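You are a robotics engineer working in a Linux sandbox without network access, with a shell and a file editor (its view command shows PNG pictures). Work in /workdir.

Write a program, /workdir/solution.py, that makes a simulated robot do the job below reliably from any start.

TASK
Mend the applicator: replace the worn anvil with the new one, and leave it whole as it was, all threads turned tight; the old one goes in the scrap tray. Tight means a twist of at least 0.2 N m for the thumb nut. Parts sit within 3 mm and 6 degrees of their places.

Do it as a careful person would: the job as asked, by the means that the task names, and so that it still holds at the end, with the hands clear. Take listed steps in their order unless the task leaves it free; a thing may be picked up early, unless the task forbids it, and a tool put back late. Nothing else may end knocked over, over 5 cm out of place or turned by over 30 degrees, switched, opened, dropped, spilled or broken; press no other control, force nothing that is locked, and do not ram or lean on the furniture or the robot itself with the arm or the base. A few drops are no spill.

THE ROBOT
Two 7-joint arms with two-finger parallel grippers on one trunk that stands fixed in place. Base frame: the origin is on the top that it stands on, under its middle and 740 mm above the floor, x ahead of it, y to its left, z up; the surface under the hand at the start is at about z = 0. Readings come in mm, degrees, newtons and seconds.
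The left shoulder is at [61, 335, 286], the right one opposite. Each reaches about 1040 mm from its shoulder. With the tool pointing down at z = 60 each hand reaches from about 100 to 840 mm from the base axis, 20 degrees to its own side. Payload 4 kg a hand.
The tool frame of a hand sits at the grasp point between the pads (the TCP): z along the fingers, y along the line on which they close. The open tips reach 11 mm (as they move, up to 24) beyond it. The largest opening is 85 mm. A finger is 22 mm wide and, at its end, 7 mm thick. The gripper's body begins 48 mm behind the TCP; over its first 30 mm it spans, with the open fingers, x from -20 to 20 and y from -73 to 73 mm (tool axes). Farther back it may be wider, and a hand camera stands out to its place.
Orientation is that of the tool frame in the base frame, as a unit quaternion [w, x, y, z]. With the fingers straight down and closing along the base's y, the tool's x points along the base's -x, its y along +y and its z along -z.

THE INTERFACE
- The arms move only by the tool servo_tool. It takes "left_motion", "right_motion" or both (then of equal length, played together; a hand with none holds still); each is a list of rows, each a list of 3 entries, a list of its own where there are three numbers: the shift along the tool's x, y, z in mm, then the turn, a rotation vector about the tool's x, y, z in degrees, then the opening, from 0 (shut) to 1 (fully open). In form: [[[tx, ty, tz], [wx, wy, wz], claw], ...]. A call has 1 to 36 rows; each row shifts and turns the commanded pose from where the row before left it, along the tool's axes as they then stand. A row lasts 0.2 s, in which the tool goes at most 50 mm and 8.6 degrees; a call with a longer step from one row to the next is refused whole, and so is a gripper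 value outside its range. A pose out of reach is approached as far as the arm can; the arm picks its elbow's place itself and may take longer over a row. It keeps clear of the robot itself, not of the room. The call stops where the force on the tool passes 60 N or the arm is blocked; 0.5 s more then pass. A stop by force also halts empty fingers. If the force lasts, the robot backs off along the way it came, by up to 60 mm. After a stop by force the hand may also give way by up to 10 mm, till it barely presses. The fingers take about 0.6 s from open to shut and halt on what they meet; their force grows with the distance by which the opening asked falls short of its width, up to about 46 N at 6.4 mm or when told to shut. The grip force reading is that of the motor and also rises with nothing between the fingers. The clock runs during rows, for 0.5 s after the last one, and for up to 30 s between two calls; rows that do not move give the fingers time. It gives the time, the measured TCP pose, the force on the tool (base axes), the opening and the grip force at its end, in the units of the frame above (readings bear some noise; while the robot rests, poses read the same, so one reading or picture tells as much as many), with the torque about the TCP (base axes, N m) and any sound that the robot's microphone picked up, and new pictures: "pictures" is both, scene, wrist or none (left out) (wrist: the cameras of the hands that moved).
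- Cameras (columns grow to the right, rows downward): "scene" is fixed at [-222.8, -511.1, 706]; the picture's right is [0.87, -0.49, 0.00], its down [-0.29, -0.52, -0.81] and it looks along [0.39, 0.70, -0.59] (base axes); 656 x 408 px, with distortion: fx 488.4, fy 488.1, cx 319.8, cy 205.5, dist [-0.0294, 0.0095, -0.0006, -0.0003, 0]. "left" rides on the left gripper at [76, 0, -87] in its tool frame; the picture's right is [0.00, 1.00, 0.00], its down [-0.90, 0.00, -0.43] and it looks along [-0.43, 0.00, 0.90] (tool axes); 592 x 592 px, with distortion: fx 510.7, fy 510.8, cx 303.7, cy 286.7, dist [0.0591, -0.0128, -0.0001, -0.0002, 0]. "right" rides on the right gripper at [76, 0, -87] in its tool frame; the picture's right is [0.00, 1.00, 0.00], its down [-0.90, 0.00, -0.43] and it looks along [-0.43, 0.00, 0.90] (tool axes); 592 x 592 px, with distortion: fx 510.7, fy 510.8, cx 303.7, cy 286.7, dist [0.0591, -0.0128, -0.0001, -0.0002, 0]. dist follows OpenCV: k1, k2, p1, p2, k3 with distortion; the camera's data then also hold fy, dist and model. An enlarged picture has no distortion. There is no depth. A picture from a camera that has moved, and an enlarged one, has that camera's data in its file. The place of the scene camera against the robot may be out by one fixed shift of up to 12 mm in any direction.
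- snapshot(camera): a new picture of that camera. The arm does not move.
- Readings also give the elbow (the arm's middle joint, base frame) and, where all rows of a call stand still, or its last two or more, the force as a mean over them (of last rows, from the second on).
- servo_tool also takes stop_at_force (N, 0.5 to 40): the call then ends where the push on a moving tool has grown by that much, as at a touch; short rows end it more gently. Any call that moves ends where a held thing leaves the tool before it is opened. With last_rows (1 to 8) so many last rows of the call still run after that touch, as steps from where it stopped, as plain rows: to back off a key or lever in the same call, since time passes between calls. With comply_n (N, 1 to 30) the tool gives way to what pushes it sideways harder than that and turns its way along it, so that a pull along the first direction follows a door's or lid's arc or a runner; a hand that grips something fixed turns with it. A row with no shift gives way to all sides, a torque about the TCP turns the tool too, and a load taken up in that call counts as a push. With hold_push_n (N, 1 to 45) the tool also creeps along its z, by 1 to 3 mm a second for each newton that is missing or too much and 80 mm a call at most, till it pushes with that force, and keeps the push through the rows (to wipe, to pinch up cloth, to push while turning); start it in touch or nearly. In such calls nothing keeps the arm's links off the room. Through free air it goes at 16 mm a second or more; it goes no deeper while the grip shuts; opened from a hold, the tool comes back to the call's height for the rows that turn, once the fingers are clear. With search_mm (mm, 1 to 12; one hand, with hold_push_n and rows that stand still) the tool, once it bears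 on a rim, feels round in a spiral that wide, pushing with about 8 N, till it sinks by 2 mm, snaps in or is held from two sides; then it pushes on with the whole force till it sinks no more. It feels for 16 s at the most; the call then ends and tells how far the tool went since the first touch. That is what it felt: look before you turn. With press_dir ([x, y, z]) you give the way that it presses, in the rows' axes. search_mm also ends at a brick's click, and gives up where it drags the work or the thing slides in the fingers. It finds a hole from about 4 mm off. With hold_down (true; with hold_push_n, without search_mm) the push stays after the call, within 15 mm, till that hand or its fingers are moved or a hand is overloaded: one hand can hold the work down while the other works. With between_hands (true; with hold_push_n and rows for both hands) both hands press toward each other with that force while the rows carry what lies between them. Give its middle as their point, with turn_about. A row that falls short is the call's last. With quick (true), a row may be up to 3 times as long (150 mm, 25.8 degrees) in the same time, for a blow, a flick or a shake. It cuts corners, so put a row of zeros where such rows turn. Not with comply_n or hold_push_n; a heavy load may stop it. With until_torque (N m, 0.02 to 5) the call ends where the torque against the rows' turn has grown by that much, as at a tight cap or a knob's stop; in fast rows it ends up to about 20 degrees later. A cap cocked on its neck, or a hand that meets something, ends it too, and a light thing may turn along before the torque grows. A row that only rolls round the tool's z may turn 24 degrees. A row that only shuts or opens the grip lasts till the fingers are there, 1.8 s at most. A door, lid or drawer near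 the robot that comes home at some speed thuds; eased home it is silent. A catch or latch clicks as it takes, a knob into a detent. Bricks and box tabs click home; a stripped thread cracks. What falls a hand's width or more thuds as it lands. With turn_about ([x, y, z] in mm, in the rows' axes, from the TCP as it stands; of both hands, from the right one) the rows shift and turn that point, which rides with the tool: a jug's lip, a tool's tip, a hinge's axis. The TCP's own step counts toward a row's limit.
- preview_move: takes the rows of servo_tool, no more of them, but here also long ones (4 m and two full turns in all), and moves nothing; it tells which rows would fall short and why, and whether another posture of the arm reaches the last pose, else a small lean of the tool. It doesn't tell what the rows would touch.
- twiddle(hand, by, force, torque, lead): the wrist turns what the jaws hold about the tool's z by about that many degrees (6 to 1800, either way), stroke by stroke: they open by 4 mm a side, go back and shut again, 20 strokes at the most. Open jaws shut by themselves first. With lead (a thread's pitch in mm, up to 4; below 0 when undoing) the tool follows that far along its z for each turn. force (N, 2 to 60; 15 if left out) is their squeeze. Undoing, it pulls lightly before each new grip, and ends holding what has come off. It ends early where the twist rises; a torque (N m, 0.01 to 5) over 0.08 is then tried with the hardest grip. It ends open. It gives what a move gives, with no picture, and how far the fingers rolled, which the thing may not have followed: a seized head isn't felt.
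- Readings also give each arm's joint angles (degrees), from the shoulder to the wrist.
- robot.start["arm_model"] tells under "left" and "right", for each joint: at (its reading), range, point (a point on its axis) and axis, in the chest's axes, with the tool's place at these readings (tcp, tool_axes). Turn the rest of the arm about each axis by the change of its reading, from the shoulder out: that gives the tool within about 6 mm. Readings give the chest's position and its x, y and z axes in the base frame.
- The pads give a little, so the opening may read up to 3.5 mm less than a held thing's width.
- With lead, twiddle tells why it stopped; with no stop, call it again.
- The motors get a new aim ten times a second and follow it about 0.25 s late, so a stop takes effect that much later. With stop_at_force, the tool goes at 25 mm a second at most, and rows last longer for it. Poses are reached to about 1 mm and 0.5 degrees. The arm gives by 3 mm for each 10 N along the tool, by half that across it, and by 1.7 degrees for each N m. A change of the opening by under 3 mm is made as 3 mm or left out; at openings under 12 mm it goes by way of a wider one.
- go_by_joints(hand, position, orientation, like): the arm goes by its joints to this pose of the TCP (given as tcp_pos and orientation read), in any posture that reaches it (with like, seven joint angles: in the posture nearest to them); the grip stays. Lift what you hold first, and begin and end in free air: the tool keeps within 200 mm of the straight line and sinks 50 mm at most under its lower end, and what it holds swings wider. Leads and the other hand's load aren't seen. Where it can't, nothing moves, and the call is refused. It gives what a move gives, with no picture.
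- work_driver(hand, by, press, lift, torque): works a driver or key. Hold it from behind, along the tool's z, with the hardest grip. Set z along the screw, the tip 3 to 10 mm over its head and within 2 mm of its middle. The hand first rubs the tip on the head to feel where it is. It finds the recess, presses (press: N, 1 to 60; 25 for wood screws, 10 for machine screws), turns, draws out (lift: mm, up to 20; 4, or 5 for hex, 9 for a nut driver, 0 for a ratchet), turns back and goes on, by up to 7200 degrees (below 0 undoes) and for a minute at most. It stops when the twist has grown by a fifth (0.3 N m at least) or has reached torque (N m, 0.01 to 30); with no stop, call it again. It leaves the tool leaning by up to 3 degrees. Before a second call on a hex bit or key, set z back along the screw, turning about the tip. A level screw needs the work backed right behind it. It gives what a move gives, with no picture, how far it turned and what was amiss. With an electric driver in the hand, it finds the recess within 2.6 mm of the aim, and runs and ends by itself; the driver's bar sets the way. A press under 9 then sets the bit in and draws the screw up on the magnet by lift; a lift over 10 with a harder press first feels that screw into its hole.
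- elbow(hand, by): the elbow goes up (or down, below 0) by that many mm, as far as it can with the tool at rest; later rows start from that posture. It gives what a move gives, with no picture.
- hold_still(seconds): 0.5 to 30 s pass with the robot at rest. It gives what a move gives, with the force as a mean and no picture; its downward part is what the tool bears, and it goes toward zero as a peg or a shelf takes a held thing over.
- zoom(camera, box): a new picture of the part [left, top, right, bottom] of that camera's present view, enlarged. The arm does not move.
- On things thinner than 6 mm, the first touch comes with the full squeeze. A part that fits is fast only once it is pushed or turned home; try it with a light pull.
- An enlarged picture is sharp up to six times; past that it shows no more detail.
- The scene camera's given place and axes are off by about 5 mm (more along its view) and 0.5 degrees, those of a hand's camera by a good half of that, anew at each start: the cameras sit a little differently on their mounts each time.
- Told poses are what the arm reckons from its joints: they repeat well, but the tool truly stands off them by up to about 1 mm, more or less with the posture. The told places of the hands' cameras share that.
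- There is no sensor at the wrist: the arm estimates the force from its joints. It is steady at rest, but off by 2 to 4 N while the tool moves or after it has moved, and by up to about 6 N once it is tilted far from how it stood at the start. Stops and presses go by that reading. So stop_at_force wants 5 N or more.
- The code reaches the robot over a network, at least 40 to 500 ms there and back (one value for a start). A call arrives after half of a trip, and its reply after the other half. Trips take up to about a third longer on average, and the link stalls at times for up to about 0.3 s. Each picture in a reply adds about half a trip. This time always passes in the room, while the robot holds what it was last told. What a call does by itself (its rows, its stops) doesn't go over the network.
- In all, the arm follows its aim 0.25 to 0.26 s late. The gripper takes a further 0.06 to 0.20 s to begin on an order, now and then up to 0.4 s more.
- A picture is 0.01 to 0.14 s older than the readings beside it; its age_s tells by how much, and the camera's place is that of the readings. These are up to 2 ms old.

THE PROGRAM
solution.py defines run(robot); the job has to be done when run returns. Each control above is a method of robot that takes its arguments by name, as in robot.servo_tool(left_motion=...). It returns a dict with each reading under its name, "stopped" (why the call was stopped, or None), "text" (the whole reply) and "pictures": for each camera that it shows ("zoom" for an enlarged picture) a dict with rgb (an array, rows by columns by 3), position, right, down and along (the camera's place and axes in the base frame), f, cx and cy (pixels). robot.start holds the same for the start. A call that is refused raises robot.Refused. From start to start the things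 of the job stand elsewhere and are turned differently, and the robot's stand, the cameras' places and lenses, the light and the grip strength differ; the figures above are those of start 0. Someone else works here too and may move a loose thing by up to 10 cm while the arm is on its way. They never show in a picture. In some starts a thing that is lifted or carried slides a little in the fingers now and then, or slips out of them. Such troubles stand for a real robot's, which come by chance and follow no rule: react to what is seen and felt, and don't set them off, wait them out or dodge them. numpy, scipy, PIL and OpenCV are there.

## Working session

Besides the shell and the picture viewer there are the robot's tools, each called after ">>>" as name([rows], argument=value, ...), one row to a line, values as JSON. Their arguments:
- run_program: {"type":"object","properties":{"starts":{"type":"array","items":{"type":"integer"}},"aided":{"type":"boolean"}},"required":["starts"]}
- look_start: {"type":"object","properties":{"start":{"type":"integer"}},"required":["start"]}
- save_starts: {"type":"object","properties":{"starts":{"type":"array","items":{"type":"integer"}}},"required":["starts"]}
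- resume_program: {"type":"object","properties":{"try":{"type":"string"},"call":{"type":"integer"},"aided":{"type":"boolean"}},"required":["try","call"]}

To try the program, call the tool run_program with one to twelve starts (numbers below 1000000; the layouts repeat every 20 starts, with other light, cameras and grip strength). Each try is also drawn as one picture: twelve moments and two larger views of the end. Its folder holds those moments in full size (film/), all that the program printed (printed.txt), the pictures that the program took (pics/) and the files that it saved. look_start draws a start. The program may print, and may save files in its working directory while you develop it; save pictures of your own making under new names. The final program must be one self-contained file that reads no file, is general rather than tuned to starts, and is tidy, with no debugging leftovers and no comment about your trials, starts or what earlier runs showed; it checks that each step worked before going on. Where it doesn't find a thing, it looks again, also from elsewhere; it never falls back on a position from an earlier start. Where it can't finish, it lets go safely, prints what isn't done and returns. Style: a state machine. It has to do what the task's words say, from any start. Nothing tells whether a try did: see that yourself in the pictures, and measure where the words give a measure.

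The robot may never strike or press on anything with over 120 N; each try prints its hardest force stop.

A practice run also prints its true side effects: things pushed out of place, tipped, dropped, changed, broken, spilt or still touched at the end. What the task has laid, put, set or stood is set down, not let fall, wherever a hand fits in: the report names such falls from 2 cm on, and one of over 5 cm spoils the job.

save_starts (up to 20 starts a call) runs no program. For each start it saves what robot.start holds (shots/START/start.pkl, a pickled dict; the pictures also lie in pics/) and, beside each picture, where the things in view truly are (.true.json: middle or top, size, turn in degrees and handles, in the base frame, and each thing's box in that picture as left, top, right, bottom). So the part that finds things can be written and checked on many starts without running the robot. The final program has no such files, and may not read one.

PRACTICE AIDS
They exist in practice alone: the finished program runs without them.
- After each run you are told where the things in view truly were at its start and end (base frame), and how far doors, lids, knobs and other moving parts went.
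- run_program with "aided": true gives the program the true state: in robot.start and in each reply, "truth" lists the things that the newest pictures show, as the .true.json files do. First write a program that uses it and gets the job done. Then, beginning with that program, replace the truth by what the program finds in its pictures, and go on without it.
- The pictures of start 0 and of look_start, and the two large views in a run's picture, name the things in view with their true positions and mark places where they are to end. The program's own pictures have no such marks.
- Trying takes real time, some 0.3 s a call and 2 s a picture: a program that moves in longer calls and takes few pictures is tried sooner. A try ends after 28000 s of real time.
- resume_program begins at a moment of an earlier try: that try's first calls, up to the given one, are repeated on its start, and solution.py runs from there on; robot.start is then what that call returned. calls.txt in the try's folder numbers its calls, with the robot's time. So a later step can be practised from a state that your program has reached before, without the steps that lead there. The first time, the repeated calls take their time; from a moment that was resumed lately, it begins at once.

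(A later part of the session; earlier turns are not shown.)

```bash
            raise Setback(f"the {part.name} is not where it was")
        distance, angle = expected.gap_to(part.pose)
        return self.choose if distance > 5 or angle > 8 else self.take

    def take(self):
        part, arm = self.part, self.arm
        tool, part.home = part.pose @ part.grasp, False
        arm.move(tool @ HOVER, tool @ Pose((0, 0, -28)))
        if arm.feel(tool, 12) > 1.5:
            raise Setback(f"the fingers met something on their way to the {part.name}")
        if part.where == "seat" and part.kind is NUT_KIND:
            return self.screw_on if self.destination == "seat" else self.unscrew
        return self.lift

    def stroke_ends(self, axis):
        """How far, either way, the hand has room to turn from this pose round a nut."""
        room, ends = self.cell.room_for(self.part, True), []
        for way in (-1, 1):
            poses = {}
            for turn in way * np.arange(12, 130, 12):
                if not room.admits(axis.spun(turn), WIDEST / 2, winding=125):
                    break
                poses[turn] = [axis.spun(turn), axis.spun(turn).raised(130)]
            ends.append(next((turn for turn in reversed(poses) if self.arm.reaches(poses[turn])), 0))
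        if ends[1] - ends[0] < 30:
            raise Setback("the hand has no room to turn the nut")
        return ends

    def nut_axis(self, rise):
        """The upright hand's pose round the nut, once that has risen so far off its seat."""
        part = self.part
        tool = part.pose @ part.grasp
        return downward(tool.p, coordinates(tool)[5]).raised(rise - self.cell.off_seat(part).p[2])

    def unscrew(self):
        arm, part = self.arm, self.part
        rise, grip = self.cell.off_seat(part).p[2], 0
        back, forth = self.stroke_ends(self.nut_axis(rise))
        while rise < THREAD + 4 * PITCH:
            axis = self.nut_axis(min(rise, THREAD))
            arm.wind(axis.spun(back), NUT_KIND.opening)
            rise += PITCH * arm.wind(axis.spun(forth), grip)[0] / 360
            grip = LIGHT_GRIP
            if rise > THREAD and arm.feel(arm.aim.raised(5), 10) < 1:
                part.pose = arm.aim @ part.grasp.inverse()
                return self.lift
        raise Setback(f"the {part.name} does not come off")

    def lift(self):
        cell, part, arm = self.cell, self.part, self.arm
        arm.grip(0)
        if abs(arm.width - part.kind.width) > 3:
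            raise Setback(f"the fingers closed to {arm.width:.0f} mm on the {part.name}")
        free = arm.aim @ HOVER
        if part.where == "seat":
            free = arm.aim.raised(max(0, cell.frame.pose.p[2] + part.kind.mouth + 8 - part.pose.p[2]))
        cell.held, cell.hold, part.where = part, part.grasp.inverse(), "hand"
        if arm.feel(free, 30) > 2:
            raise Setback(f"the {part.name} is held fast")
        if not cell.sees_held(cell.look_at(part)):
            raise Setback(f"the {part.name} is not to be seen in the hand")
        return self.carry

    # Putting it somewhere

    def carry(self):
        cell, part = self.cell, self.part
        rests = part.kind.rests if self.destination == "bench" else part.kind.rests[:1]
        places = (cell.place_for(part, cell.hold.inverse(), self.destination, rest, spare)
                  for rest in rests for spare in (4, 0))
        self.goal = next(filter(None, places), None)
        if self.goal is None:
            raise Setback(f"the hand cannot bring the {part.name} to the {self.destination}")
        above = {"bench": 25, "tray": 55, "seat": part.kind.mouth + 15 - part.seat.p[2]}[self.destination]
        cell.travel(self.goal.raised(above) @ cell.hold.inverse())
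        return self.insert if self.destination == "seat" else self.set_down

    def set_down(self):
        cell, part, arm = self.cell, self.part, self.arm
        if self.destination == "tray":
            expected = cell.tray.pose
            if not cell.sees(cell.look(), cell.tray, ON_BENCH):
                cell.find_tray(cell.tray.middle)
            if expected.gap_to(cell.tray.pose)[0] > 5:
                return self.carry
        if not cell.sees_held(cell.look_at(part)) and not cell.holds():
            raise Setback(f"the {part.name} has left the hand")
        tool = self.goal @ cell.hold.inverse()
        arm.move(tool.raised(arm.aim.p[2] - tool.p[2]))
        if arm.feel(tool.raised(-4), 8, slack=7) > 9:
            cell.ground.bare &= ~Room([Body(part.shape, self.goal)]).footprints()
            raise Setback(f"the {part.name} met something above the {self.destination}")
        return self.release

    def insert(self):
        cell, part, arm = self.cell, self.part, self.arm
        depth = THREAD - 0.9 if part.kind is NUT_KIND else 0
        above = part.kind.mouth + 4 - part.seat.p[2] - depth
        for nudge in ((0, 0), (0, 0), (0, 0.8), (0, -0.8), (0.8, 0), (-0.8, 0)):
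            for _ in range(3):
                view = cell.look_at(part, 45)
                if not cell.sees_held(view) or not cell.sees_frame(view):
                    raise Setback(f"the {part.name} and its seat are not both to be seen")
                self.goal = cell.frame.pose @ part.seat.shifted((*nudge, depth))
                tool = self.goal @ cell.hold.inverse()
                distance, angle = arm.aim.gap_to(tool.raised(above))
                if distance < 0.5 and angle < 0.4:
                    break
                arm.move(tool.raised(above))
            if arm.feel(tool.raised(-3), 12, slack=5) < 5:
                return self.release
            arm.move(tool.raised(above))
        raise Setback(f"the {part.name} does not go into its seat")

    def screw_on(self):
        """Runs the nut down with a light grip, which slips before it can strain the thread."""
        arm, rise = self.arm, self.cell.off_seat(self.part).p[2]
        back, forth = self.stroke_ends(self.nut_axis(rise))
        while rise > -2.5 * PITCH:
            axis = self.nut_axis(max(rise, 0))
            arm.wind(axis.spun(forth), NUT_KIND.opening)
            turned, resisted = arm.wind(axis.spun(back), LIGHT_GRIP, until_torque=TIGHT)
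            rise -= PITCH * turned / 360
            if resisted and rise < PITCH:
                break
        return self.tighten

    def tighten(self):
        """Turns the nut slowly with the hardest grip, and measures the twist as the jaws let go."""
        arm, part, axis = self.arm, self.part, self.nut_axis(0)
        back, forth = self.stroke_ends(axis)
        for _ in range(8):
            arm.wind(axis.spun(forth), NUT_KIND.opening)
            arm.grip(0)
            resisted = arm.wind(axis.spun(max(back, forth - 100)), 0, step=3, until_torque=1.5 * TIGHT)[1]
            wound = arm.twist
            arm.grip(NUT_KIND.opening)
            if resisted and abs(wound - arm.twist) > TIGHT:
                self.goal, part.home = part.pose.raised(-self.cell.off_seat(part).p[2]), True
                return self.release
        raise Setback(f"the {part.name} does not get tight")

    def release(self):
        cell, part, arm = self.cell, self.part, self.arm
        tight, part.home, part.pose = part.home, False, self.goal
        arm.grip(part.kind.opening)
        cell.held, part.where = None, self.destination
        arm.move(arm.aim @ HOVER, step=20)
        if not cell.sees_in_place(part):
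            raise Setback(f"the {part.name} is not where it was put")
        part.home = (part.where == "seat" and (tight or part.kind is not NUT_KIND)
                     and abs(cell.off_seat(part).p[2]) < 1.5)
        return self.choose

    # After a setback

    def recover(self):
        """Gets the hand clear. A part that is still in it is put on the bench, to be taken anew."""
        cell, part, arm = self.cell, self.part, self.arm
        if part is None:
            return self.survey
        if cell.held:
            arm.grip(0)
            part.pose = arm.aim @ cell.hold
            rise = np.clip(part.kind.mouth + 15 - part.pose.p[2], 0, 70)
            if cell.holds() and arm.feel(arm.aim.raised(rise), 30) < 2:
                self.destination = "bench"
                return self.carry
        cell.held = None
        arm.grip(part.kind.opening if arm.width > 5 else 0)
        if arm.aim.p[2] < 200:
            arm.feel(arm.aim @ HOVER, 15)
        arm.grip(WIDEST)
        return self.search

    def search(self):
        part = self.part
        part.where, part.home = "bench", False
        self.cell.find_part(part, np.minimum(part.middle, (np.inf, np.inf, 30)))
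        return self.choose

    # Ending

    def finish(self):
        self.cell.travel(LOOKOUTS[1])
        return self.report

    def give_up(self):
        """Lowers what is in the hand till something bears it, lets go and draws back."""
        cell, arm = self.cell, self.arm
        if cell.holds():
            arm.feel(arm.aim.raised(-arm.aim.p[2]), 8)
            cell.held.where = "bench"
        cell.held = None
        arm.grip(min(WIDEST, arm.width + 8))
        arm.feel(arm.aim @ HOVER, 15)
        cell.travel(LOOKOUTS[1])
        return self.report

    def report(self):
        parts = self.cell.parts
        undone = [f"the {name} is not fitted" for name in ["new anvil", *COVERS]
                  if name not in parts or not parts[name].home]
        if "worn anvil" not in parts or parts["worn anvil"].where != "tray":
            undone.insert(0, "the worn anvil is not in the scrap tray")
        print("Not done: " + "; ".join(undone) + "." if undone else
              "Done: the new anvil is in, both nuts are tight and the worn anvil is in the scrap tray.")


def run(robot):
    Job(robot).run()
EOF
python dev/mk.py 99 spy dbg && cd dev && cat c1.py
```

```text
import sys; sys.path.insert(0,'/workdir/dev')
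from lib import *; import layouts
G=load('40'); globals().update({k:v for k,v in G.items() if not k.startswith('__')})
def truth_scene(s):
    T=layouts.things(s%20); F=Pose([*T['applicator frame']['centre'][:2],0]); t=T['leaflet']; a=T['new anvil']
    return [Body(FRAME,F),Body(NEST,F),Body(WORN_ANVIL,F@Pose((-22,0,28))),Body(KEEPER,F@Pose((-22,0,40))),Body(GUIDE,F@Pose((-22,0,50))),Body(NUT,F@Pose((-22,54,58))),Body(NUT,F@Pose((-22,-54,58))),Body(RAM,F@Pose((28,0,46))),
      Body(TRAY,F.shifted([-20,-320,0])),Body(LEAFLET,Pose([*t['centre'][:2],0],rotation('z',t['yaw']+90))@Pose((-96.5,0,0))),Body(NEW_ANVIL,Pose([*a['centre'][:2],0],rotation('z',a['yaw']+90))),TRUNK]
def view_of(name,cam):
    r,pic,L=rd(name); v=View(pic,cam); v.near_bodies=[Body(fingers_shape(round(L['right_gripper_width'])),v.told@mount(G,name).inverse())]; return v
def wire(v,bodies):
    im=np.clip(v.raw[...,::-1]*1.4,0,255).astype(np.uint8); g=np.stack(np.meshgrid(np.arange(592),np.arange(592)),-1).reshape(-1,2)
    dist,which,col,nrm=trace(bodies+v.near_bodies,v.pose.p,v.rays(g)); k=(which*50+np.round(nrm@[3,5,7]/3)).reshape(592,592)
    e=(k!=np.roll(k,1,0))|(k!=np.roll(k,1,1)); im[e]=(0,255,255); return im[::-1,::-1].copy()
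def dirname(s): return f'{9+(s>31):03d}_start{s}'
if __name__=='__main__':
    ims=[]
    for s in (20,23):
        for n in('sC','sA','sB'): ims.append(wire(view_of(f'{dirname(s)}/{n}',Camera()),truth_scene(s)))
    montage(ims,3,size=500)
```

```bash
cd /workdir && ls && wc -l src/*.py dev/*.py && cat src/00_head.py src/10_geometry.py src/20_pictures.py
```

```text
dev
pics
runs
shots
solution.py
src
start0
     7 src/00_head.py
   194 src/10_geometry.py
   247 src/20_pictures.py
    92 src/30_shapes.py
   147 src/40_search.py
   186 src/50_arm.py
   154 src/60_planning.py
   290 src/70_cell.py
   287 src/80_job.py
    14 dev/b1.py
    14 dev/b2.py
    13 dev/b3.py
    22 dev/b4.py
    16 dev/b5.py
    81 dev/base.py
    92 dev/bundle.py
    19 dev/c1.py
    22 dev/c2.py
    19 dev/c3.py
     5 dev/c4.py
    45 dev/d2.py
    15 dev/d3.py
    53 dev/dbg.py
    45 dev/dims.py
    20 dev/e1.py
    19 dev/e2.py
    32 dev/layouts.py
    41 dev/lib.py
     4 dev/mk.py
    17 dev/mont.py
    10 dev/n1.py
     9 dev/n2.py
    10 dev/n3.py
    38 dev/p1.py
    11 dev/p2.py
     6 dev/p3.py
    11 dev/p4.py
    36 dev/rp.py
    31 dev/spy.py
    13 dev/tri.py
  2387 total
import dataclasses
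import functools
import itertools

import cv2
import numpy as np
from scipy.spatial.transform import Rotation
# ---------------------------------------------------------------- geometry

UP = np.array([0.0, 0.0, 1.0])


def rotation(axis, degrees):
    axis = np.eye(3)["xyz".index(axis)] if isinstance(axis, str) else unit(axis)
    return Rotation.from_rotvec(np.radians(degrees) * axis).as_matrix()


def unit(v):
    v = np.asarray(v, float)
    return v / np.maximum(np.linalg.norm(v, axis=-1, keepdims=True), 1e-9)


def angle_between(a, b):
    return float(np.degrees(np.arccos(np.clip(unit(a) @ unit(b), -1, 1))))


def heading(v):
    return float(np.degrees(np.arctan2(v[1], v[0])))


def wrapped(degrees, period=360.0):
    return (degrees + period / 2) % period - period / 2


class Pose:
    """A place and an orientation; a @ b is the pose b, given in the frame a."""

    def __init__(self, p=(0, 0, 0), R=np.eye(3)):
        self.p, self.R = np.array(p, float), np.array(R, float)

    def __matmul__(self, other):
        return Pose(self.p + self.R @ other.p, self.R @ other.R)

    def inverse(self):
        return Pose(-self.R.T @ self.p, self.R.T)

    def points(self, local):
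        return np.asarray(local, float) @ self.R.T + self.p

    def shifted(self, by):
        return Pose(self.p + by, self.R)

    def raised(self, by):
        return self.shifted(by * UP)

    def spun(self, degrees):
        """Turned about the vertical through its own origin."""
        return Pose(self.p, rotation("z", degrees) @ self.R)

    def rolled(self, degrees):
        """Turned about its own z."""
        return Pose(self.p, self.R @ rotation("z", degrees))

    def turn_to(self, other):
        """The rotation vector, in degrees and own axes, that leads to the other orientation."""
        return Rotation.from_matrix(self.R.T @ other.R).as_rotvec(degrees=True)

    def gap_to(self, other):
        return np.linalg.norm(other.p - self.p), np.linalg.norm(self.turn_to(other))


class Solid:
    """A convex body between two anticlockwise outlines, less its holes.

    `top` is the colour of its level faces and `side` that of the others. The edges of a body
    that is not `exact` are not measured: it only hides things and takes up room.
    """

    def __init__(self, low, high, top, side=None, holes=(), exact=True):
        self.low, self.high = np.array(low, float), np.array(high, float)
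        self.top, self.side, self.holes, self.exact = top, side or top, holes, exact
        self.round = len(self.low) > 12
        sides = unit(np.cross(np.roll(self.low, -1, 0) - self.low, self.high - self.low))
        cap = unit(np.cross(self.high[1] - self.high[0], self.high[2] - self.high[1]))
        base = unit(np.cross(self.low[2] - self.low[1], self.low[1] - self.low[0]))
        self.normals = np.vstack([sides, cap, base])
        self.offsets = np.sum(self.normals * np.vstack([self.low, self.high[0], self.low[0]]), 1)
        self.corners = np.vstack([self.low, self.high])
        self.middle = self.corners.mean(0)
        self.radius = np.linalg.norm(self.corners - self.middle, axis=1).max()

    def moved(self, pose):
        return Solid(pose.points(self.low), pose.points(self.high), self.top, self.side,
                     [hole.moved(pose) for hole in self.holes], self.exact)

    def distance(self, points):
        """How far each point is outside, at the least. Holes count as open at the top."""
        outside = np.max(points @ self.normals.T - self.offsets, 1)
        for hole in self.holes:
            walls = np.delete(points @ hole.normals.T - hole.offsets, -2, 1)
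            outside = np.maximum(outside, -walls.max(1))
        return outside

    def span(self, origin, rays):
        """Where unit rays enter and leave the full body, and through which faces."""
        slope = rays @ self.normals.T
        slope[np.abs(slope) < 1e-9] = 1e-9
        reach = (self.offsets - self.normals @ origin) / slope
        enter, leave = np.where(slope < 0, reach, -np.inf), np.where(slope > 0, reach, np.inf)
        return enter.max(1), leave.min(1), enter.argmax(1), leave.argmin(1)

    def hit(self, origin, rays):
        """The distance along each ray to the surface (inf for a miss) and the normal there."""
        near, far, face, _ = self.span(origin, rays)
        normal = self.normals[face]
        for hole in self.holes:
            enter, leave, _, wall = hole.span(origin, rays)
            inside = (enter <= near + 1e-3) & (near < leave)
            near = np.where(inside, leave, near)
            normal[inside] = -hole.normals[wall[inside]]
        return np.where((near < far - 1e-3) & (near > 0), near, np.inf), normal

    def edges(self, spacing):
        """Rows of point, tangent and the normals of the two faces, along every edge."""
        rows, count = [], len(self.low)
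        for k in range(count):
            after = (k + 1) % count
            creases = [(self.low[k], self.low[after], 0), (self.high[k], self.high[after], 0),
                       (self.low[k], self.high[k], self.round)]
            for a, b, smooth in creases:
                n = max(1, round(np.linalg.norm(b - a) / spacing))
                points = a + np.outer((np.arange(n) + 0.5) / n, b - a)
                rest = np.r_[unit(b - a), smooth * self.normals[k - 1], smooth * self.normals[k]]
                rows.append(np.hstack([points, np.tile(rest, (n, 1))]))
        return np.vstack(rows + [hole.edges(spacing) for hole in self.holes])

    def outline(self, spacing):
        """Points along the outer edges, corners included."""
        step = 2 if self.round else 1
        bare = Solid(self.low[::step], self.high[::step], self.top)
        return np.vstack([bare.corners, bare.edges(spacing)[:, :3]])


def rectangle(x, y, z):
    return [(x[0], y[0], z), (x[1], y[0], z), (x[1], y[1], z), (x[0], y[1], z)]


def about(half, middle=0.0):
    return middle - half, middle + half


def box(x, y, z, top="any", **more):
    return Solid(rectangle(x, y, z[0]), rectangle(x, y, z[1]), top, **more)


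def disc(radius, z, top="any", at=(0, 0), taper=0.0, **more):
    angles = np.linspace(0, 2 * np.pi, 28, endpoint=False)
    ring = np.c_[np.cos(angles), np.sin(angles)] * 1.003
    return Solid(*(np.c_[ring * r + at, np.full(len(ring), level)]
                   for r, level in zip((radius, radius - taper), z)), top, **more)


class Shape:
    """The solids of one rigid thing, in its own frame; the hand keeps `berth` mm from it."""

    def __init__(self, *solids, spacing=1.5, berth=6):
        self.solids, self.berth = solids, berth
        self.outline = np.vstack([s.outline(10) for s in solids])
        self.colours = {COLOUR[name] for s in solids for name in (s.top, s.side)}
        self.edges = np.vstack([s.edges(spacing) for s in solids if s.exact] + [np.zeros((0, 12))])
        self.corners = np.vstack([s.corners for s in solids])
        self.middle = (self.corners.min(0) + self.corners.max(0)) / 2
        self.radius = np.linalg.norm(self.corners - self.middle, axis=1).max()


class Body:
    """A shape at a pose in the base frame."""

    def __init__(self, shape, pose):
        self.shape, self.pose = shape, pose

    @property
    def middle(self):
        return self.pose.points(self.shape.middle)


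def trace(bodies, origin, rays):
    """For unit rays from one point: the distance, body, colour and normal of what each meets."""
    distance, which = np.full(len(rays), np.inf), np.full(len(rays), -1)
    colour, normal = np.full(len(rays), -1), np.zeros((len(rays), 3))
    for index, body in enumerate(bodies):
        start, local = body.pose.inverse().points(origin), rays @ body.pose.R
        for solid in body.shape.solids:
            toward = solid.middle - start
            near = np.flatnonzero(toward @ toward - (local @ toward) ** 2 < solid.radius ** 2)
            reach, facing = solid.hit(start, local[near])
            closer = reach < distance[near]
            near, facing = near[closer], facing[closer] @ body.pose.R.T
            distance[near], which[near], normal[near] = reach[closer], index, facing
            colour[near] = np.where(facing[:, 2] > 0.75, COLOUR[solid.top], COLOUR[solid.side])
    return distance, which, colour, normal
# ---------------------------------------------------------------- pictures

# Ranges of log(red / green), log(blue / green) and log brightness against the bench top.
TINTS = {
    "any": [(-9, 9), (-9, 9), (-9, 9)],
    "bench": [(-0.27, -0.15), (0.12, 0.27), (-0.9, 0.6)],
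    "steel": [(-0.03, 0.09), (-0.11, 0.03), (-0.7, 0.8)],
    "green": [(-1.3, -0.5), (-0.8, -0.22), (-1.6, 0.1)],
    "brass": [(0.15, 0.36), (-1.2, -0.62), (-1.3, 0.5)],
    "dark": [(-0.2, 0.18), (-0.2, 0.17), (-3, -0.75)],
    "red": [(0.9, 2.5), (-0.35, 0.3), (-2, 0.2)],
    "brown": [(0.25, 0.7), (-0.6, -0.22), (-2.2, -0.2)],
    "white": [(0.0, 0.1), (-0.11, 0.02), (0.35, 2)],
}
COLOUR = {name: index for index, name in enumerate(TINTS)}
TINT_RANGES = np.array(list(TINTS.values()), np.float32)
TINT_SLACK = np.array([0.05, 0.06, 0.15], np.float32)
BENCH_RGB = np.array([0.81, 1.01, 1.23], np.float32)


def tint_of(rgb):
    level = np.log(rgb + 0.06)
    return np.stack([level[..., 0] - level[..., 1], level[..., 2] - level[..., 1],
                     level.mean(-1)], -1)


def likeness(tint, colour):
    """From 0 to 1: how well the tints suit a colour, or each its own colour."""
    ranges = TINT_RANGES[colour]
    outside = np.maximum(0, np.maximum(ranges[..., 0] - tint, tint - ranges[..., 1]))
    return np.exp(-0.5 * np.sum((outside / TINT_SLACK) ** 2, -1))


class Camera:
    """What is learnt of the hand camera: its error of place and the gain of its colours."""

    def __init__(self):
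        self.error, self.gain = Pose(), np.full(3, 1 / 90, np.float32)

    def balance(self, views):
        """Sets the gain so that the blue bench top has its known colour."""
        rgb = np.vstack([view.raw[::4, ::4].reshape(-1, 3) for view in views])
        blue = (rgb[:, 2] > 1.2 * rgb[:, 0]) & (rgb[:, 2] > 1.05 * rgb[:, 1]) & (rgb[:, 1] > 40)
        if blue.mean() > 0.02:
            self.gain = BENCH_RGB / np.median(rgb[blue], 0)


class View:
    """One picture, free of distortion, with the bodies that were in the hand at the time."""

    def __init__(self, picture, camera, near_bodies=()):
        self.camera, self.near_bodies = camera, list(near_bodies)
        self.f, self.centre = picture["f"], np.array([picture["cx"], picture["cy"]])
        self.told = Pose(picture["position"], Rotation.from_matrix(
            np.c_[picture["right"], picture["down"], picture["along"]]).as_matrix())
        self.raw = cv2.GaussianBlur(picture["rgb"].astype(np.float32), (0, 0), 0.8)
        self.size = np.array(self.raw.shape[1::-1])

    @property
    def pose(self):
        return self.told @ self.camera.error

    def project(self, points):
        local = self.pose.inverse().points(points)
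        depth = np.maximum(local[..., 2:], 1.0)
        return self.f * local[..., :2] / depth + self.centre, depth[..., 0]

    def rays(self, pixels):
        flat = (np.asarray(pixels, float) - self.centre) / self.f
        return unit(np.concatenate([flat, np.ones_like(flat[..., :1])], -1)) @ self.pose.R.T

    def on_level(self, pixels, height):
        rays, eye = self.rays(pixels), self.pose.p
        return eye + rays * (height - eye[2]) / np.minimum(rays[..., 2:], -0.05)

    def shows(self, pixels, border=4):
        return np.all((pixels > border) & (pixels < self.size - 1 - border), -1)

    def colours(self, pixels):
        """The balanced colours at a two-dimensional array of pixels."""
        return cv2.remap(self.raw, pixels.astype(np.float32), None, cv2.INTER_LINEAR,
                         borderMode=cv2.BORDER_REPLICATE) * self.camera.gain


class Edges:
    """The visible edge points of a body in one view, and the picture's edges near each."""

    CANDIDATES = 4

    def __init__(self, view, body, others, reach_mm):
        self.view = view
        rows, eye = body.shape.edges, view.pose.p
        points = body.pose.points(rows[:, :3])
        along, before, after = (rows[:, k:k + 3] @ body.pose.R.T for k in (3, 6, 9))
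        pixels, depth = view.project(points)
        outline = np.sum(before * (points - eye), 1) * np.sum(after * (points - eye), 1) <= 0
        along = view.project(points + along)[0] - pixels
        keep = outline & view.shows(pixels) & (np.linalg.norm(along, axis=1) > 0.25 * view.f / depth)
        points, pixels, depth, along = points[keep], pixels[keep], depth[keep], unit(along[keep])
        across = along[:, ::-1] * [1, -1]
        scene = [body] + [b for b in [*others, *view.near_bodies] if b is not body]
        keep, sides = self._visible(scene, points, pixels, across)
        self.points, self.pixels, self.across = points[keep], pixels[keep], across[keep]
        self.count, self.scale = len(self.points), view.f / depth[keep]
        moved = view.project(self.points[:, None] + 0.1 * np.eye(3))[0] - self.pixels[:, None]
        self.gradient = np.sum(moved * self.across[:, None], 2) / 0.1
        self.offsets = self.strengths = np.zeros((0, self.CANDIDATES))
        if self.count:
            reach = int(np.clip(reach_mm * np.median(self.scale), 4, 70))
            self._measure(along[keep], sides[:, keep], reach)

    def _visible(self, scene, points, pixels, across):
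        """Which points part two unlike surfaces in plain sight, and the colours of those."""
        view, eye = self.view, self.view.pose.p
        rays = view.rays(np.vstack([pixels - 2 * across, pixels + 2 * across]))
        distance, which, colour, normal = (a.reshape(2, len(points), *a.shape[1:])
                                           for a in trace(scene, eye, rays))
        behind = np.minimum(distance, 1e4) - np.linalg.norm(points - eye, axis=1)
        slack = 1 + 6 * np.linalg.norm(points - eye, axis=1) / view.f
        own = (which == 0) & (np.abs(behind) < slack)
        unlike = ((colour[0] != colour[1]) | (np.sum(normal[0] * normal[1], 1) < 0.85)
                  | (behind.max(0) > 2 * slack))
        return own.any(0) & (behind.min(0) > -slack) & unlike, np.maximum(colour, 0)

    def _measure(self, along, sides, reach):
        """Finds the strongest steps of the right colours across each point."""
        steps = np.arange(-reach - 3, reach + 4)
        line = self.pixels[:, None] + steps[:, None] * self.across[:, None]
        spread = 0.4 * self.scale[:, None] * along
        profile = np.mean([self.view.colours(line + k * spread[:, None]) for k in (-1, 0, 1)], 0)
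        slope = np.linalg.norm(profile[:, 2:] - profile[:, :-2], axis=2)
        lower, middle, upper = slope[:, 1:-3], slope[:, 2:-2], slope[:, 3:-1]
        contrast = middle / (profile[:, 3:-3].mean(2) + 0.3)
        tint = tint_of(profile)
        suits = ((0.1 + 0.9 * likeness(tint[:, :-6], sides[0][:, None]))
                 * (0.1 + 0.9 * likeness(tint[:, 6:], sides[1][:, None])))
        peak = (middle >= lower) & (middle > upper) & self.view.shows(line[:, 3:-3])
        strength = peak * suits * contrast ** 2 / (contrast ** 2 + 0.09 ** 2)
        offset = steps[3:-3] + 0.5 * (upper - lower) / np.maximum(2 * middle - lower - upper, 1e-6)
        best = np.argsort(-strength, 1)[:, :self.CANDIDATES]
        self.strengths = np.take_along_axis(strength, best, 1)
        self.offsets = np.where(self.strengths > 0, np.take_along_axis(offset, best, 1), 0)

    def by_motion(self, frame):
        """Pixels of shift for each mm along, and each degree about, the axes of a frame."""
        turn = np.radians(np.cross(self.points - frame.p, self.gradient))
        return np.hstack([self.gradient @ frame.R, turn @ frame.R])


def motion(values):
    return Pose(values[:3], Rotation.from_rotvec(values[3:], degrees=True).as_matrix())


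def align(edges, slopes, so_far, search):
    """The change of parameters that lays the edges on the pictures', and the share that then fit.

    Parameters count in units of their expected spread; `so_far` is how far they have gone.
    """
    offsets, strengths = (np.vstack([getattr(e, name) for e in edges])
                          for name in ("offsets", "strengths"))
    grain = np.maximum(0.9, 0.22 * np.concatenate([e.scale for e in edges]))[:, None]

    def merit(guesses, blur, every=1):
        miss = (offsets[::every] - (guesses @ slopes[::every].T)[..., None]) / (blur * grain[::every])
        match = np.max(strengths[::every] * np.exp(-0.5 * miss ** 2), -1)
        return every * np.log(match + 0.1).sum(-1) - 4 * np.sum((guesses + so_far) ** 2, -1)

    def descend(guess, blurs):
        for blur in blurs:
            miss = (offsets - (slopes @ guess)[:, None]) / (blur * grain)
            match = strengths * np.exp(-0.5 * miss ** 2)
            mass = match.sum(1) + 1e-9
            weighted = slopes.T * mass / (mass + 0.1) / (2 * blur * grain[:, 0]) ** 2
            guess = np.linalg.solve(weighted @ slopes + np.eye(len(guess)),
                                    weighted @ (np.sum(match * offsets, 1) / mass) - so_far)
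        return guess

    fine = [2, 2, 1.5, 1.5, 1, 1, 1, 1]
    found = [descend(0 * so_far, fine)]
    if search:
        guesses = np.random.default_rng(0).normal(size=(1200, len(so_far))) - so_far
        ranks = np.argsort(-merit(guesses, 5, 1 + len(slopes) // 300))
        found += [descend(guess, [6, 5, 4, 4, 3, 3] + fine) for guess in guesses[ranks[:8]]]
    best = found[np.argmax(merit(np.array(found), 1))]
    miss = (offsets - (slopes @ best)[:, None]) / (1.5 * grain)
    return best, float(np.mean(np.max(strengths * np.exp(-0.5 * miss ** 2), 1)))


def fit(views, body, others, spread, axes=Pose()):
    """Moves the body till its edges suit the views; gives the share of them that do, 0 to 1.

    `spread` is how far it may be off, in mm along and degrees about the given axes.
    """
    spread, so_far, support = np.array(spread, float), np.zeros(6), 0.0
    widest = 1 + 2.5 * spread[:3].max() + 1.5 * np.radians(spread[3:].max()) * body.shape.radius
    for reach in (widest, min(widest, 3), 1.5):
        frame = Pose(body.middle, axes.R)
        edges = [Edges(view, body, others, reach) for view in views]
        if sum(e.count for e in edges) < 20:
            return 0.0
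        slopes = np.vstack([e.by_motion(frame) for e in edges]) * spread
        found, support = align(edges, slopes, so_far, search=reach == widest)
        body.pose = frame @ motion(found * spread) @ frame.inverse() @ body.pose
        so_far += found
    return support


def agreement(views, body, others):
    """From 0 to 1: how well the worst suited of the body's colours shows where it should."""
    scores, area = {}, 0
    for view in views:
        corners = view.project(body.pose.points(body.shape.corners))[0].clip(0, view.size - 1)
        grid = np.stack(np.meshgrid(*np.linspace(corners.min(0), corners.max(0), 70).T), -1)
        scene = [body] + [b for b in [*others, *view.near_bodies] if b is not body]
        _, which, colour, _ = trace(scene, view.pose.p, view.rays(grid.reshape(-1, 2)))
        tint = tint_of(view.colours(grid)).reshape(-1, 3)
        area += np.sum(which == 0)
        for c in body.shape.colours - {COLOUR["any"]}:
            scores.setdefault(c, []).extend(likeness(tint[(which == 0) & (colour == c)], c))
    return min((np.mean(values) for values in scores.values() if len(values) > 40 + 0.05 * area), default=0.0)


def calibrate(views, body, finger_views):
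    """Finds the camera's error of place, from the fingers and from a body on the bench that is
    seen from several sides. Gives the share of edges that then fit."""
    camera, seen = views[0].camera, [Body(body.shape, body.pose) for _ in views]
    camera.error = Pose()
    for view, trial in zip(views, seen):
        fit([view], trial, [], (4, 4, 4, 0.2, 0.2, 2))
    # From each side, the body seems to stand off its true place by the camera's error.
    slopes = np.vstack([np.c_[np.eye(3, 2), -view.told.R] for view in views])
    x, y, *shift = np.linalg.lstsq(slopes, np.concatenate([b.pose.p for b in seen]), rcond=None)[0]
    camera.error = Pose(shift)
    body.pose = Pose((x, y, 0), rotation("z", heading(sum(b.pose.R[:, 0] for b in seen))))
    spread, so_far = np.array([2, 2, 2, 0.4, 0.4, 0.4, 3, 3, 1, 0.02, 0.02, 1]), np.zeros(12)
    for reach in (4, 2.5, 1.5):
        frame = Pose(body.middle)
        edges = [Edges(view, body, [], reach) for view in views]
        slopes = [np.hstack([-e.by_motion(e.view.pose), e.by_motion(frame)]) for e in edges]
        for view in finger_views:
            edges.append(Edges(view, view.near_bodies[0], [], reach))
            slopes.append(np.pad(-edges[-1].by_motion(view.pose), ((0, 0), (0, 6))))
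        found, support = align(edges, np.vstack(slopes) * spread, so_far, search=reach > 3)
        camera.error = camera.error @ motion((found * spread)[:6])
        body.pose = frame @ motion((found * spread)[6:]) @ frame.inverse() @ body.pose
        so_far += found
    return support
```

```bash
cd /workdir && cat src/30_shapes.py src/40_search.py
```

```text
# ---------------------------------------------------------------- shapes, in mm

def plate_shape(thickness, window, top, side):
    z = (0, thickness)
    eyes = [disc(13.1, z, top, (0, y), side=side, holes=[disc(4.5, z, at=(0, y))]) for y in (-54, 54)]
    return Shape(box(about(16), about(47.1), z, top, side=side, holes=[box(*map(about, window), z)]), *eyes)


def anvil_shape(top, side, band):
    post = about(6.75)
    roof = Solid(rectangle(post, post, 35.6), rectangle(about(5.85), about(2), 43), top, side)
    return Shape(box(about(8), about(12), (0, 11.3), top, side=side),
                 box(post, post, (11.3, 31.3), side),
                 box(about(6.95), about(6.95), (31.3, 35.6), band), roof, spacing=1)


def tip_reach(opening):
    """How far the finger tips stand beyond the tool's origin."""
    return 24.3 - 13.3 * (max(opening - 10, 0) / 75) ** 2.3


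@functools.cache
def fingers_shape(opening):
    """The fingers as the hand camera sees them."""
    tip, solids = tip_reach(opening) - 4.45, []
    for side in (-1, 1):
        def out(inner, outer):
            return sorted((side * (opening / 2 + inner), side * (opening / 2 + outer)))
        pad = (tip - 33.7, tip)
        solids += [box(about(11), out(0, 1.5), pad, "dark"), box(about(11), out(1.5, 6.5), pad),
                   box(about(8), out(6.5, 16), (tip - 38, tip - 1), "dark", exact=False),
                   Solid(rectangle(about(18), out(-4, 55), tip - 80),
                         rectangle(about(13), out(3, 23), tip - 35), "dark", exact=False)]
    return Shape(*solids, spacing=1)


@functools.cache
def hand_points(opening):
    """Points all over the fingers, gripper, camera and wrist, for finding room."""
    tip, half = tip_reach(opening), opening / 2
    solids = [Solid(rectangle(about(13), about(max(66, half + 31)), -68),
                    rectangle(about(13), about(half + 32), tip - 49), "any"),
              box(about(20), about(half + 22), (-80, tip - 42)), disc(38, (-135, -76)),
              box((40, 100), about(48), (-120, -72)), disc(48, (-340, -135))]
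    for side in (-1, 1):
        solids += [box(about(11), sorted((side * half, side * (half + 7))), (tip - 38, tip)),
                   box(about(9), sorted((side * half, side * (half + 16))), (tip - 38, tip - 6))]
    return np.vstack([solid.outline(10 if solid.radius < 60 else 25) for solid in solids])


FRAME = Shape(
    box(about(54.7), about(79.6), (8, 24.1), "green"),
    box((-38.1, -5.9), about(70.1), (24.1, 40), "steel", side="any",
        holes=[box(about(9.4, -22), about(13.4), (28, 40))]),
    box((6.6, 49.2), about(24.3), (24.1, 98.2), "green", holes=[box(about(12.7, 27.9), about(15.7), (40, 98.2))]),
    *(disc(3.8, (40, 71.2), "steel", (-22, y), side="any") for y in (-54, 54)),
    *(disc(3.85, (24.1, 24.8), "steel", (x, y), side="any") for x in (-46.1, 46.1) for y in (-70.2, 70.2)),
    box((15, 40.3), (-48.6, -24.3), (48, 72.5), "dark", exact=False),
    box(about(8, 28), (-68, -48.6), (52, 68), exact=False))
NEST = Shape(
    box(about(82), about(114), (0, 8), "steel", side="any", exact=False),
    *(box(sorted((i * a, i * 64)), sorted((j * b, j * 89)), (8, 20), exact=False)
      for i in (-1, 1) for j in (-1, 1) for a, b in ((56, 48), (24, 81))))
KEEPER = plate_shape(10, (8, 8.5), "dark", "dark")
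GUIDE = plate_shape(8, (9.75, 11.5), "brass", "any")
NEW_ANVIL = anvil_shape("steel", "any", "green")
WORN_ANVIL = anvil_shape("brown", "brown", "red")
BORE = [disc(4.3, (0, 21.4))]
NUT = Shape(disc(7.4, (0, 9.7), "brass", holes=BORE), disc(12.8, (9.7, 20.55), "dark", holes=BORE),
            disc(12.8, (20.55, 21.4), "dark", taper=0.5, holes=BORE), spacing=1)
RAM = Shape(
    box(about(10), about(13), (3.5, 54), "steel", side="any"),
    Solid(rectangle(about(8), about(11), 0), rectangle(about(10), about(13), 3.5), "any", exact=False),
    box((-58, 16), about(15), (54, 63), "steel", side="any"),
    box((-54, -46), about(8.4), (29.6, 54), "dark", exact=False),
    disc(18, (64.4, 72.8), "brass", (-12, 0)),
    disc(8.9, (72.8, 92), "steel", (-12, 0), side="any"))
TRAY = Shape(box(about(58), about(73), (0, 40), "red", holes=[box(about(47), about(62), (6, 40))]), spacing=3)
LEAFLET = Shape(Solid(rectangle((0, 193), about(210), 0), rectangle((140, 150), about(210), 265),
                      "any", exact=False), berth=15)
TRUNK = Body(Shape(
    disc(47, (0, 70), exact=False), box((-100, 71), about(27.5), (86, 105), exact=False),
    Solid(rectangle(about(22), about(22), 115), rectangle(about(22, -200), about(22), 700), "any", exact=False),
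    *(disc(50, (0, 400), at=(60, y), exact=False) for y in (-330, 330)), berth=3), Pose())

# Where each part sits in the frame, whose x runs from the anvil to the tower.
SEATS = {"anvil": Pose((-22, 0, 28)), "keeper": Pose((-22, 0, 40)), "guide": Pose((-22, 0, 50)),
         "far nut": Pose((-22, 54, 58)), "near nut": Pose((-22, -54, 58)), "ram": Pose((28, 0, 46))}
APPLICATOR = Shape(*FRAME.solids, *(
    solid.moved(SEATS[seat]) for seat, shape in
    (("keeper", KEEPER), ("guide", GUIDE), ("far nut", NUT), ("near nut", NUT), ("ram", RAM))
    for solid in shape.solids), spacing=2)
# ---------------------------------------------------------------- searching the bench

CELL = 3.0
GRID_CORNER, GRID_SIZE = np.array([-240.0, -540.0]), np.array([310, 390])


def cells_of(points):
    """The row and column of the map of the bench under each point."""
    index = np.clip(np.round((points[..., :2] - GRID_CORNER) / CELL), 0, GRID_SIZE - 1).astype(int)
    return index[..., 0], index[..., 1]


class Ground:
    """Where the bench top has been seen bare, and its outline."""

    def __init__(self, views):
        rows, columns = np.indices(GRID_SIZE)
        points = np.stack([rows * CELL + GRID_CORNER[0], columns * CELL + GRID_CORNER[1], 0 * rows], -1)
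        bare = np.zeros(GRID_SIZE, np.uint8)
        for view in views:
            pixels = view.project(points)[0]
            bare |= view.shows(pixels) & (likeness(tint_of(view.colours(pixels)), COLOUR["bench"]) > 0.3)
        bare = cv2.morphologyEx(bare, cv2.MORPH_OPEN, np.ones((5, 5)))
        self.bare = cv2.morphologyEx(bare, cv2.MORPH_CLOSE, np.ones((5, 5))) > 0
        self.bench = np.zeros(GRID_SIZE, np.uint8)
        if bare.any():
            cv2.fillConvexPoly(self.bench, cv2.convexHull(cv2.findNonZero(bare)), 1)
        self.bench = cv2.erode(self.bench, np.ones((7, 7)))


class Evidence:
    """A coarse copy of a view: how far each cell speaks for a colour and against what is known."""

    def __init__(self, view, shape, known, ground):
        self.view, self.shape = view, shape
        depth = view.project(view.on_level(view.size / 2, shape.middle[2]))[1]
        self.step = max(1.5, shape.radius / 20 * view.f / depth)
        count = (view.size / self.step).astype(int)
        grid = np.stack(np.meshgrid(*map(np.arange, count)), -1) * self.step
        tint, rays = tint_of(view.colours(grid)), view.rays(grid)
        distance, which, colour = (a.reshape(count[::-1]) for a in
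                                   trace([*known, *view.near_bodies], view.pose.p, rays.reshape(-1, 3))[:3])
        self.height = np.where(which < 0, 0, view.pose.p[2] + np.minimum(distance, 1e4) * rays[..., 2])
        counts = np.where(which < 0, ground.bench[cells_of(view.on_level(grid, 0))] > 0, self.height < 105)
        expected = likeness(tint, np.where(which < 0, COLOUR["bench"], colour))
        expected = cv2.dilate(expected * (which >= 0), np.ones((3, 3))).clip(expected)
        self.odds = {}
        for c in shape.colours:
            suits = 0.7 if c == COLOUR["any"] else likeness(tint, c)
            self.odds[c] = (counts * np.log((suits + 0.1) / (expected + 0.1))).astype(np.float32)

    def blobs(self, count=4):
        """The cells round which most of the shape's colours lie unexplained."""
        mass = np.max([odds for c, odds in self.odds.items() if c != COLOUR["any"]], 0).clip(0)
        mass = cv2.GaussianBlur(mass, (0, 0), 7)
        peaks = np.argwhere((mass >= cv2.dilate(mass, np.ones((15, 15)))) & (mass > 0.08))
        return sorted(peaks[:, ::-1], key=lambda cell: -mass[cell[1], cell[0]])[:count]

    def scores(self, pose, reach):
        """The odds for the shape at this pose, summed, for each shift of its image by up to so
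        many cells; and the number of cells that it covers."""
        view, half = self.view, 24
        centre = view.project(pose.points(self.shape.middle))[0] / self.step
        window = np.stack(np.meshgrid(*[np.arange(-half, half + 1)] * 2), -1)
        rays = view.rays((centre + window.reshape(-1, 2)) * self.step)
        colour = trace([Body(self.shape, pose)], view.pose.p, rays)[2].reshape(window.shape[:2])
        shift, size = np.c_[np.eye(2), half + reach - centre], (2 * (half + reach) + 1,) * 2
        return sum(cv2.matchTemplate(cv2.warpAffine(odds, shift, size), np.float32(colour == c), cv2.TM_CCORR)
                   for c, odds in self.odds.items()), max(1, np.sum(colour >= 0))

    def match(self, cell, rest, spins, reach=16):
        """The mean odds and the pose of the best way to lay the shape, so resting, near a cell."""
        middle = rest.points(self.shape.middle)
        level = self.height[cell[1], cell[0]] + middle[2]
        place, found = self.view.on_level(cell * self.step, level), []
        for spin in spins:
            pose = Pose(place, rotation("z", spin)) @ rest.shifted(-middle)
            scores, area = self.scores(pose, reach)
            _, top, _, shift = cv2.minMaxLoc(scores)
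            moved = self.view.on_level((cell + shift - reach) * self.step, level) - place
            found.append((top, top / area, pose.shifted(moved)))
        return max(found, key=lambda entry: entry[0])[1:]


def candidates(views, shape, rests, period, known, ground):
    """Likely poses of a shape that rests on something level, as (odds, pose, view), the best first."""
    found = []
    for view in views:
        evidence = Evidence(view, shape, known, ground)
        for cell, rest in itertools.product(evidence.blobs(), rests):
            upright = rest.R[2, 2] ** 2 > 0.99
            found.append((*evidence.match(cell, rest, range(0, period if upright else 360, 10)), view))
    return sorted(found, key=lambda entry: -entry[0])


def likely_poses(views, shape, turns, near, known, ground, reach=45):
    """Poses with the middle near a point that suit the colours in all the views, the best first.
    Each has one of the given orientations."""
    evidence = [Evidence(view, shape, known, ground) for view in views]
    step = shape.radius / 20
    axes = [np.arange(-reach, reach + 1, 2) * step] * 2 + [np.arange(2, 125, 2 * step) - near[2]]
    places = near + np.stack(np.meshgrid(*axes), -1).reshape(-1, 3)
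    shifts = [np.clip(np.round((e.view.project(places)[0] - e.view.project(near)[0]) / e.step) + reach,
                      0, 2 * reach).astype(int) for e in evidence]
    found = []
    for turn in turns:
        pose = Pose(near - turn @ shape.middle, turn)
        total = sum(e.scores(pose, reach)[0][shift[:, 1], shift[:, 0]] for e, shift in zip(evidence, shifts))
        found.append((total.max(), pose.shifted(places[total.argmax()] - near)))
    return [pose for _, pose in sorted(found, key=lambda entry: -entry[0])]


def find_leaflet(views):
    """The leaning leaflet, from the white margin of its board against the bench; or None."""
    across, up = np.linspace(-200, 200, 21), np.linspace(0.04, 0.8, 12)
    slope = np.array([140, 0, 265])
    sides = [[slope * t + (0, side * y, 0) for t in up for side in (-1, 1)] for y in (205, 222)]
    inside = np.vstack([[slope * 0.02 + (0, y, 0) for y in across], sides[0]])
    outside = np.vstack([[(-10, y, 0) for y in across], sides[1]])
    points, sign = np.vstack([inside, outside]), np.repeat([1, -1], [len(inside), len(outside)])
    maps = []
    for view in views:
        grid = np.stack(np.meshgrid(*(np.arange(0, n, 2) for n in view.size)), -1)
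        tint = tint_of(view.colours(grid))
        hidden = trace([TRUNK, *view.near_bodies], view.pose.p, view.rays(grid.reshape(-1, 2)))[1] >= 0
        white = likeness(tint, COLOUR["white"]) - likeness(tint, COLOUR["bench"])
        maps.append(np.where(hidden.reshape(white.shape), 0, white).astype(np.float32))

    def merit(guesses, blur):
        turned = Rotation.from_euler("z", guesses[:, 2:], degrees=True).as_matrix()
        placed = points @ turned.transpose(0, 2, 1) + (guesses * [1, 1, 0])[:, None]
        total = np.zeros(len(guesses))
        for view, white in zip(views, maps):
            pixels = view.project(placed)[0]
            value = cv2.remap(cv2.GaussianBlur(white, (0, 0), blur), np.float32(pixels / 2), None,
                              cv2.INTER_LINEAR)
            total += np.sum(value * sign * view.shows(pixels), 1)
        return total

    random = np.random.default_rng(0)
    guesses = random.uniform([150, -300, -60], [620, 600, 60], (30000, 3))
    for blur in (5, 3, 2, 1.5, 1):
        best = guesses[np.argsort(-merit(guesses, blur))[:150]]
        guesses = np.repeat(best, 30, 0) + random.normal(size=(4500, 3)) * [2, 6, 0.8] * blur
    if merit(best[:1], 1)[0] < 15:
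        return None
    return Body(LEAFLET, Pose(best[0] * [1, 1, 0], rotation("z", best[0, 2])))
```

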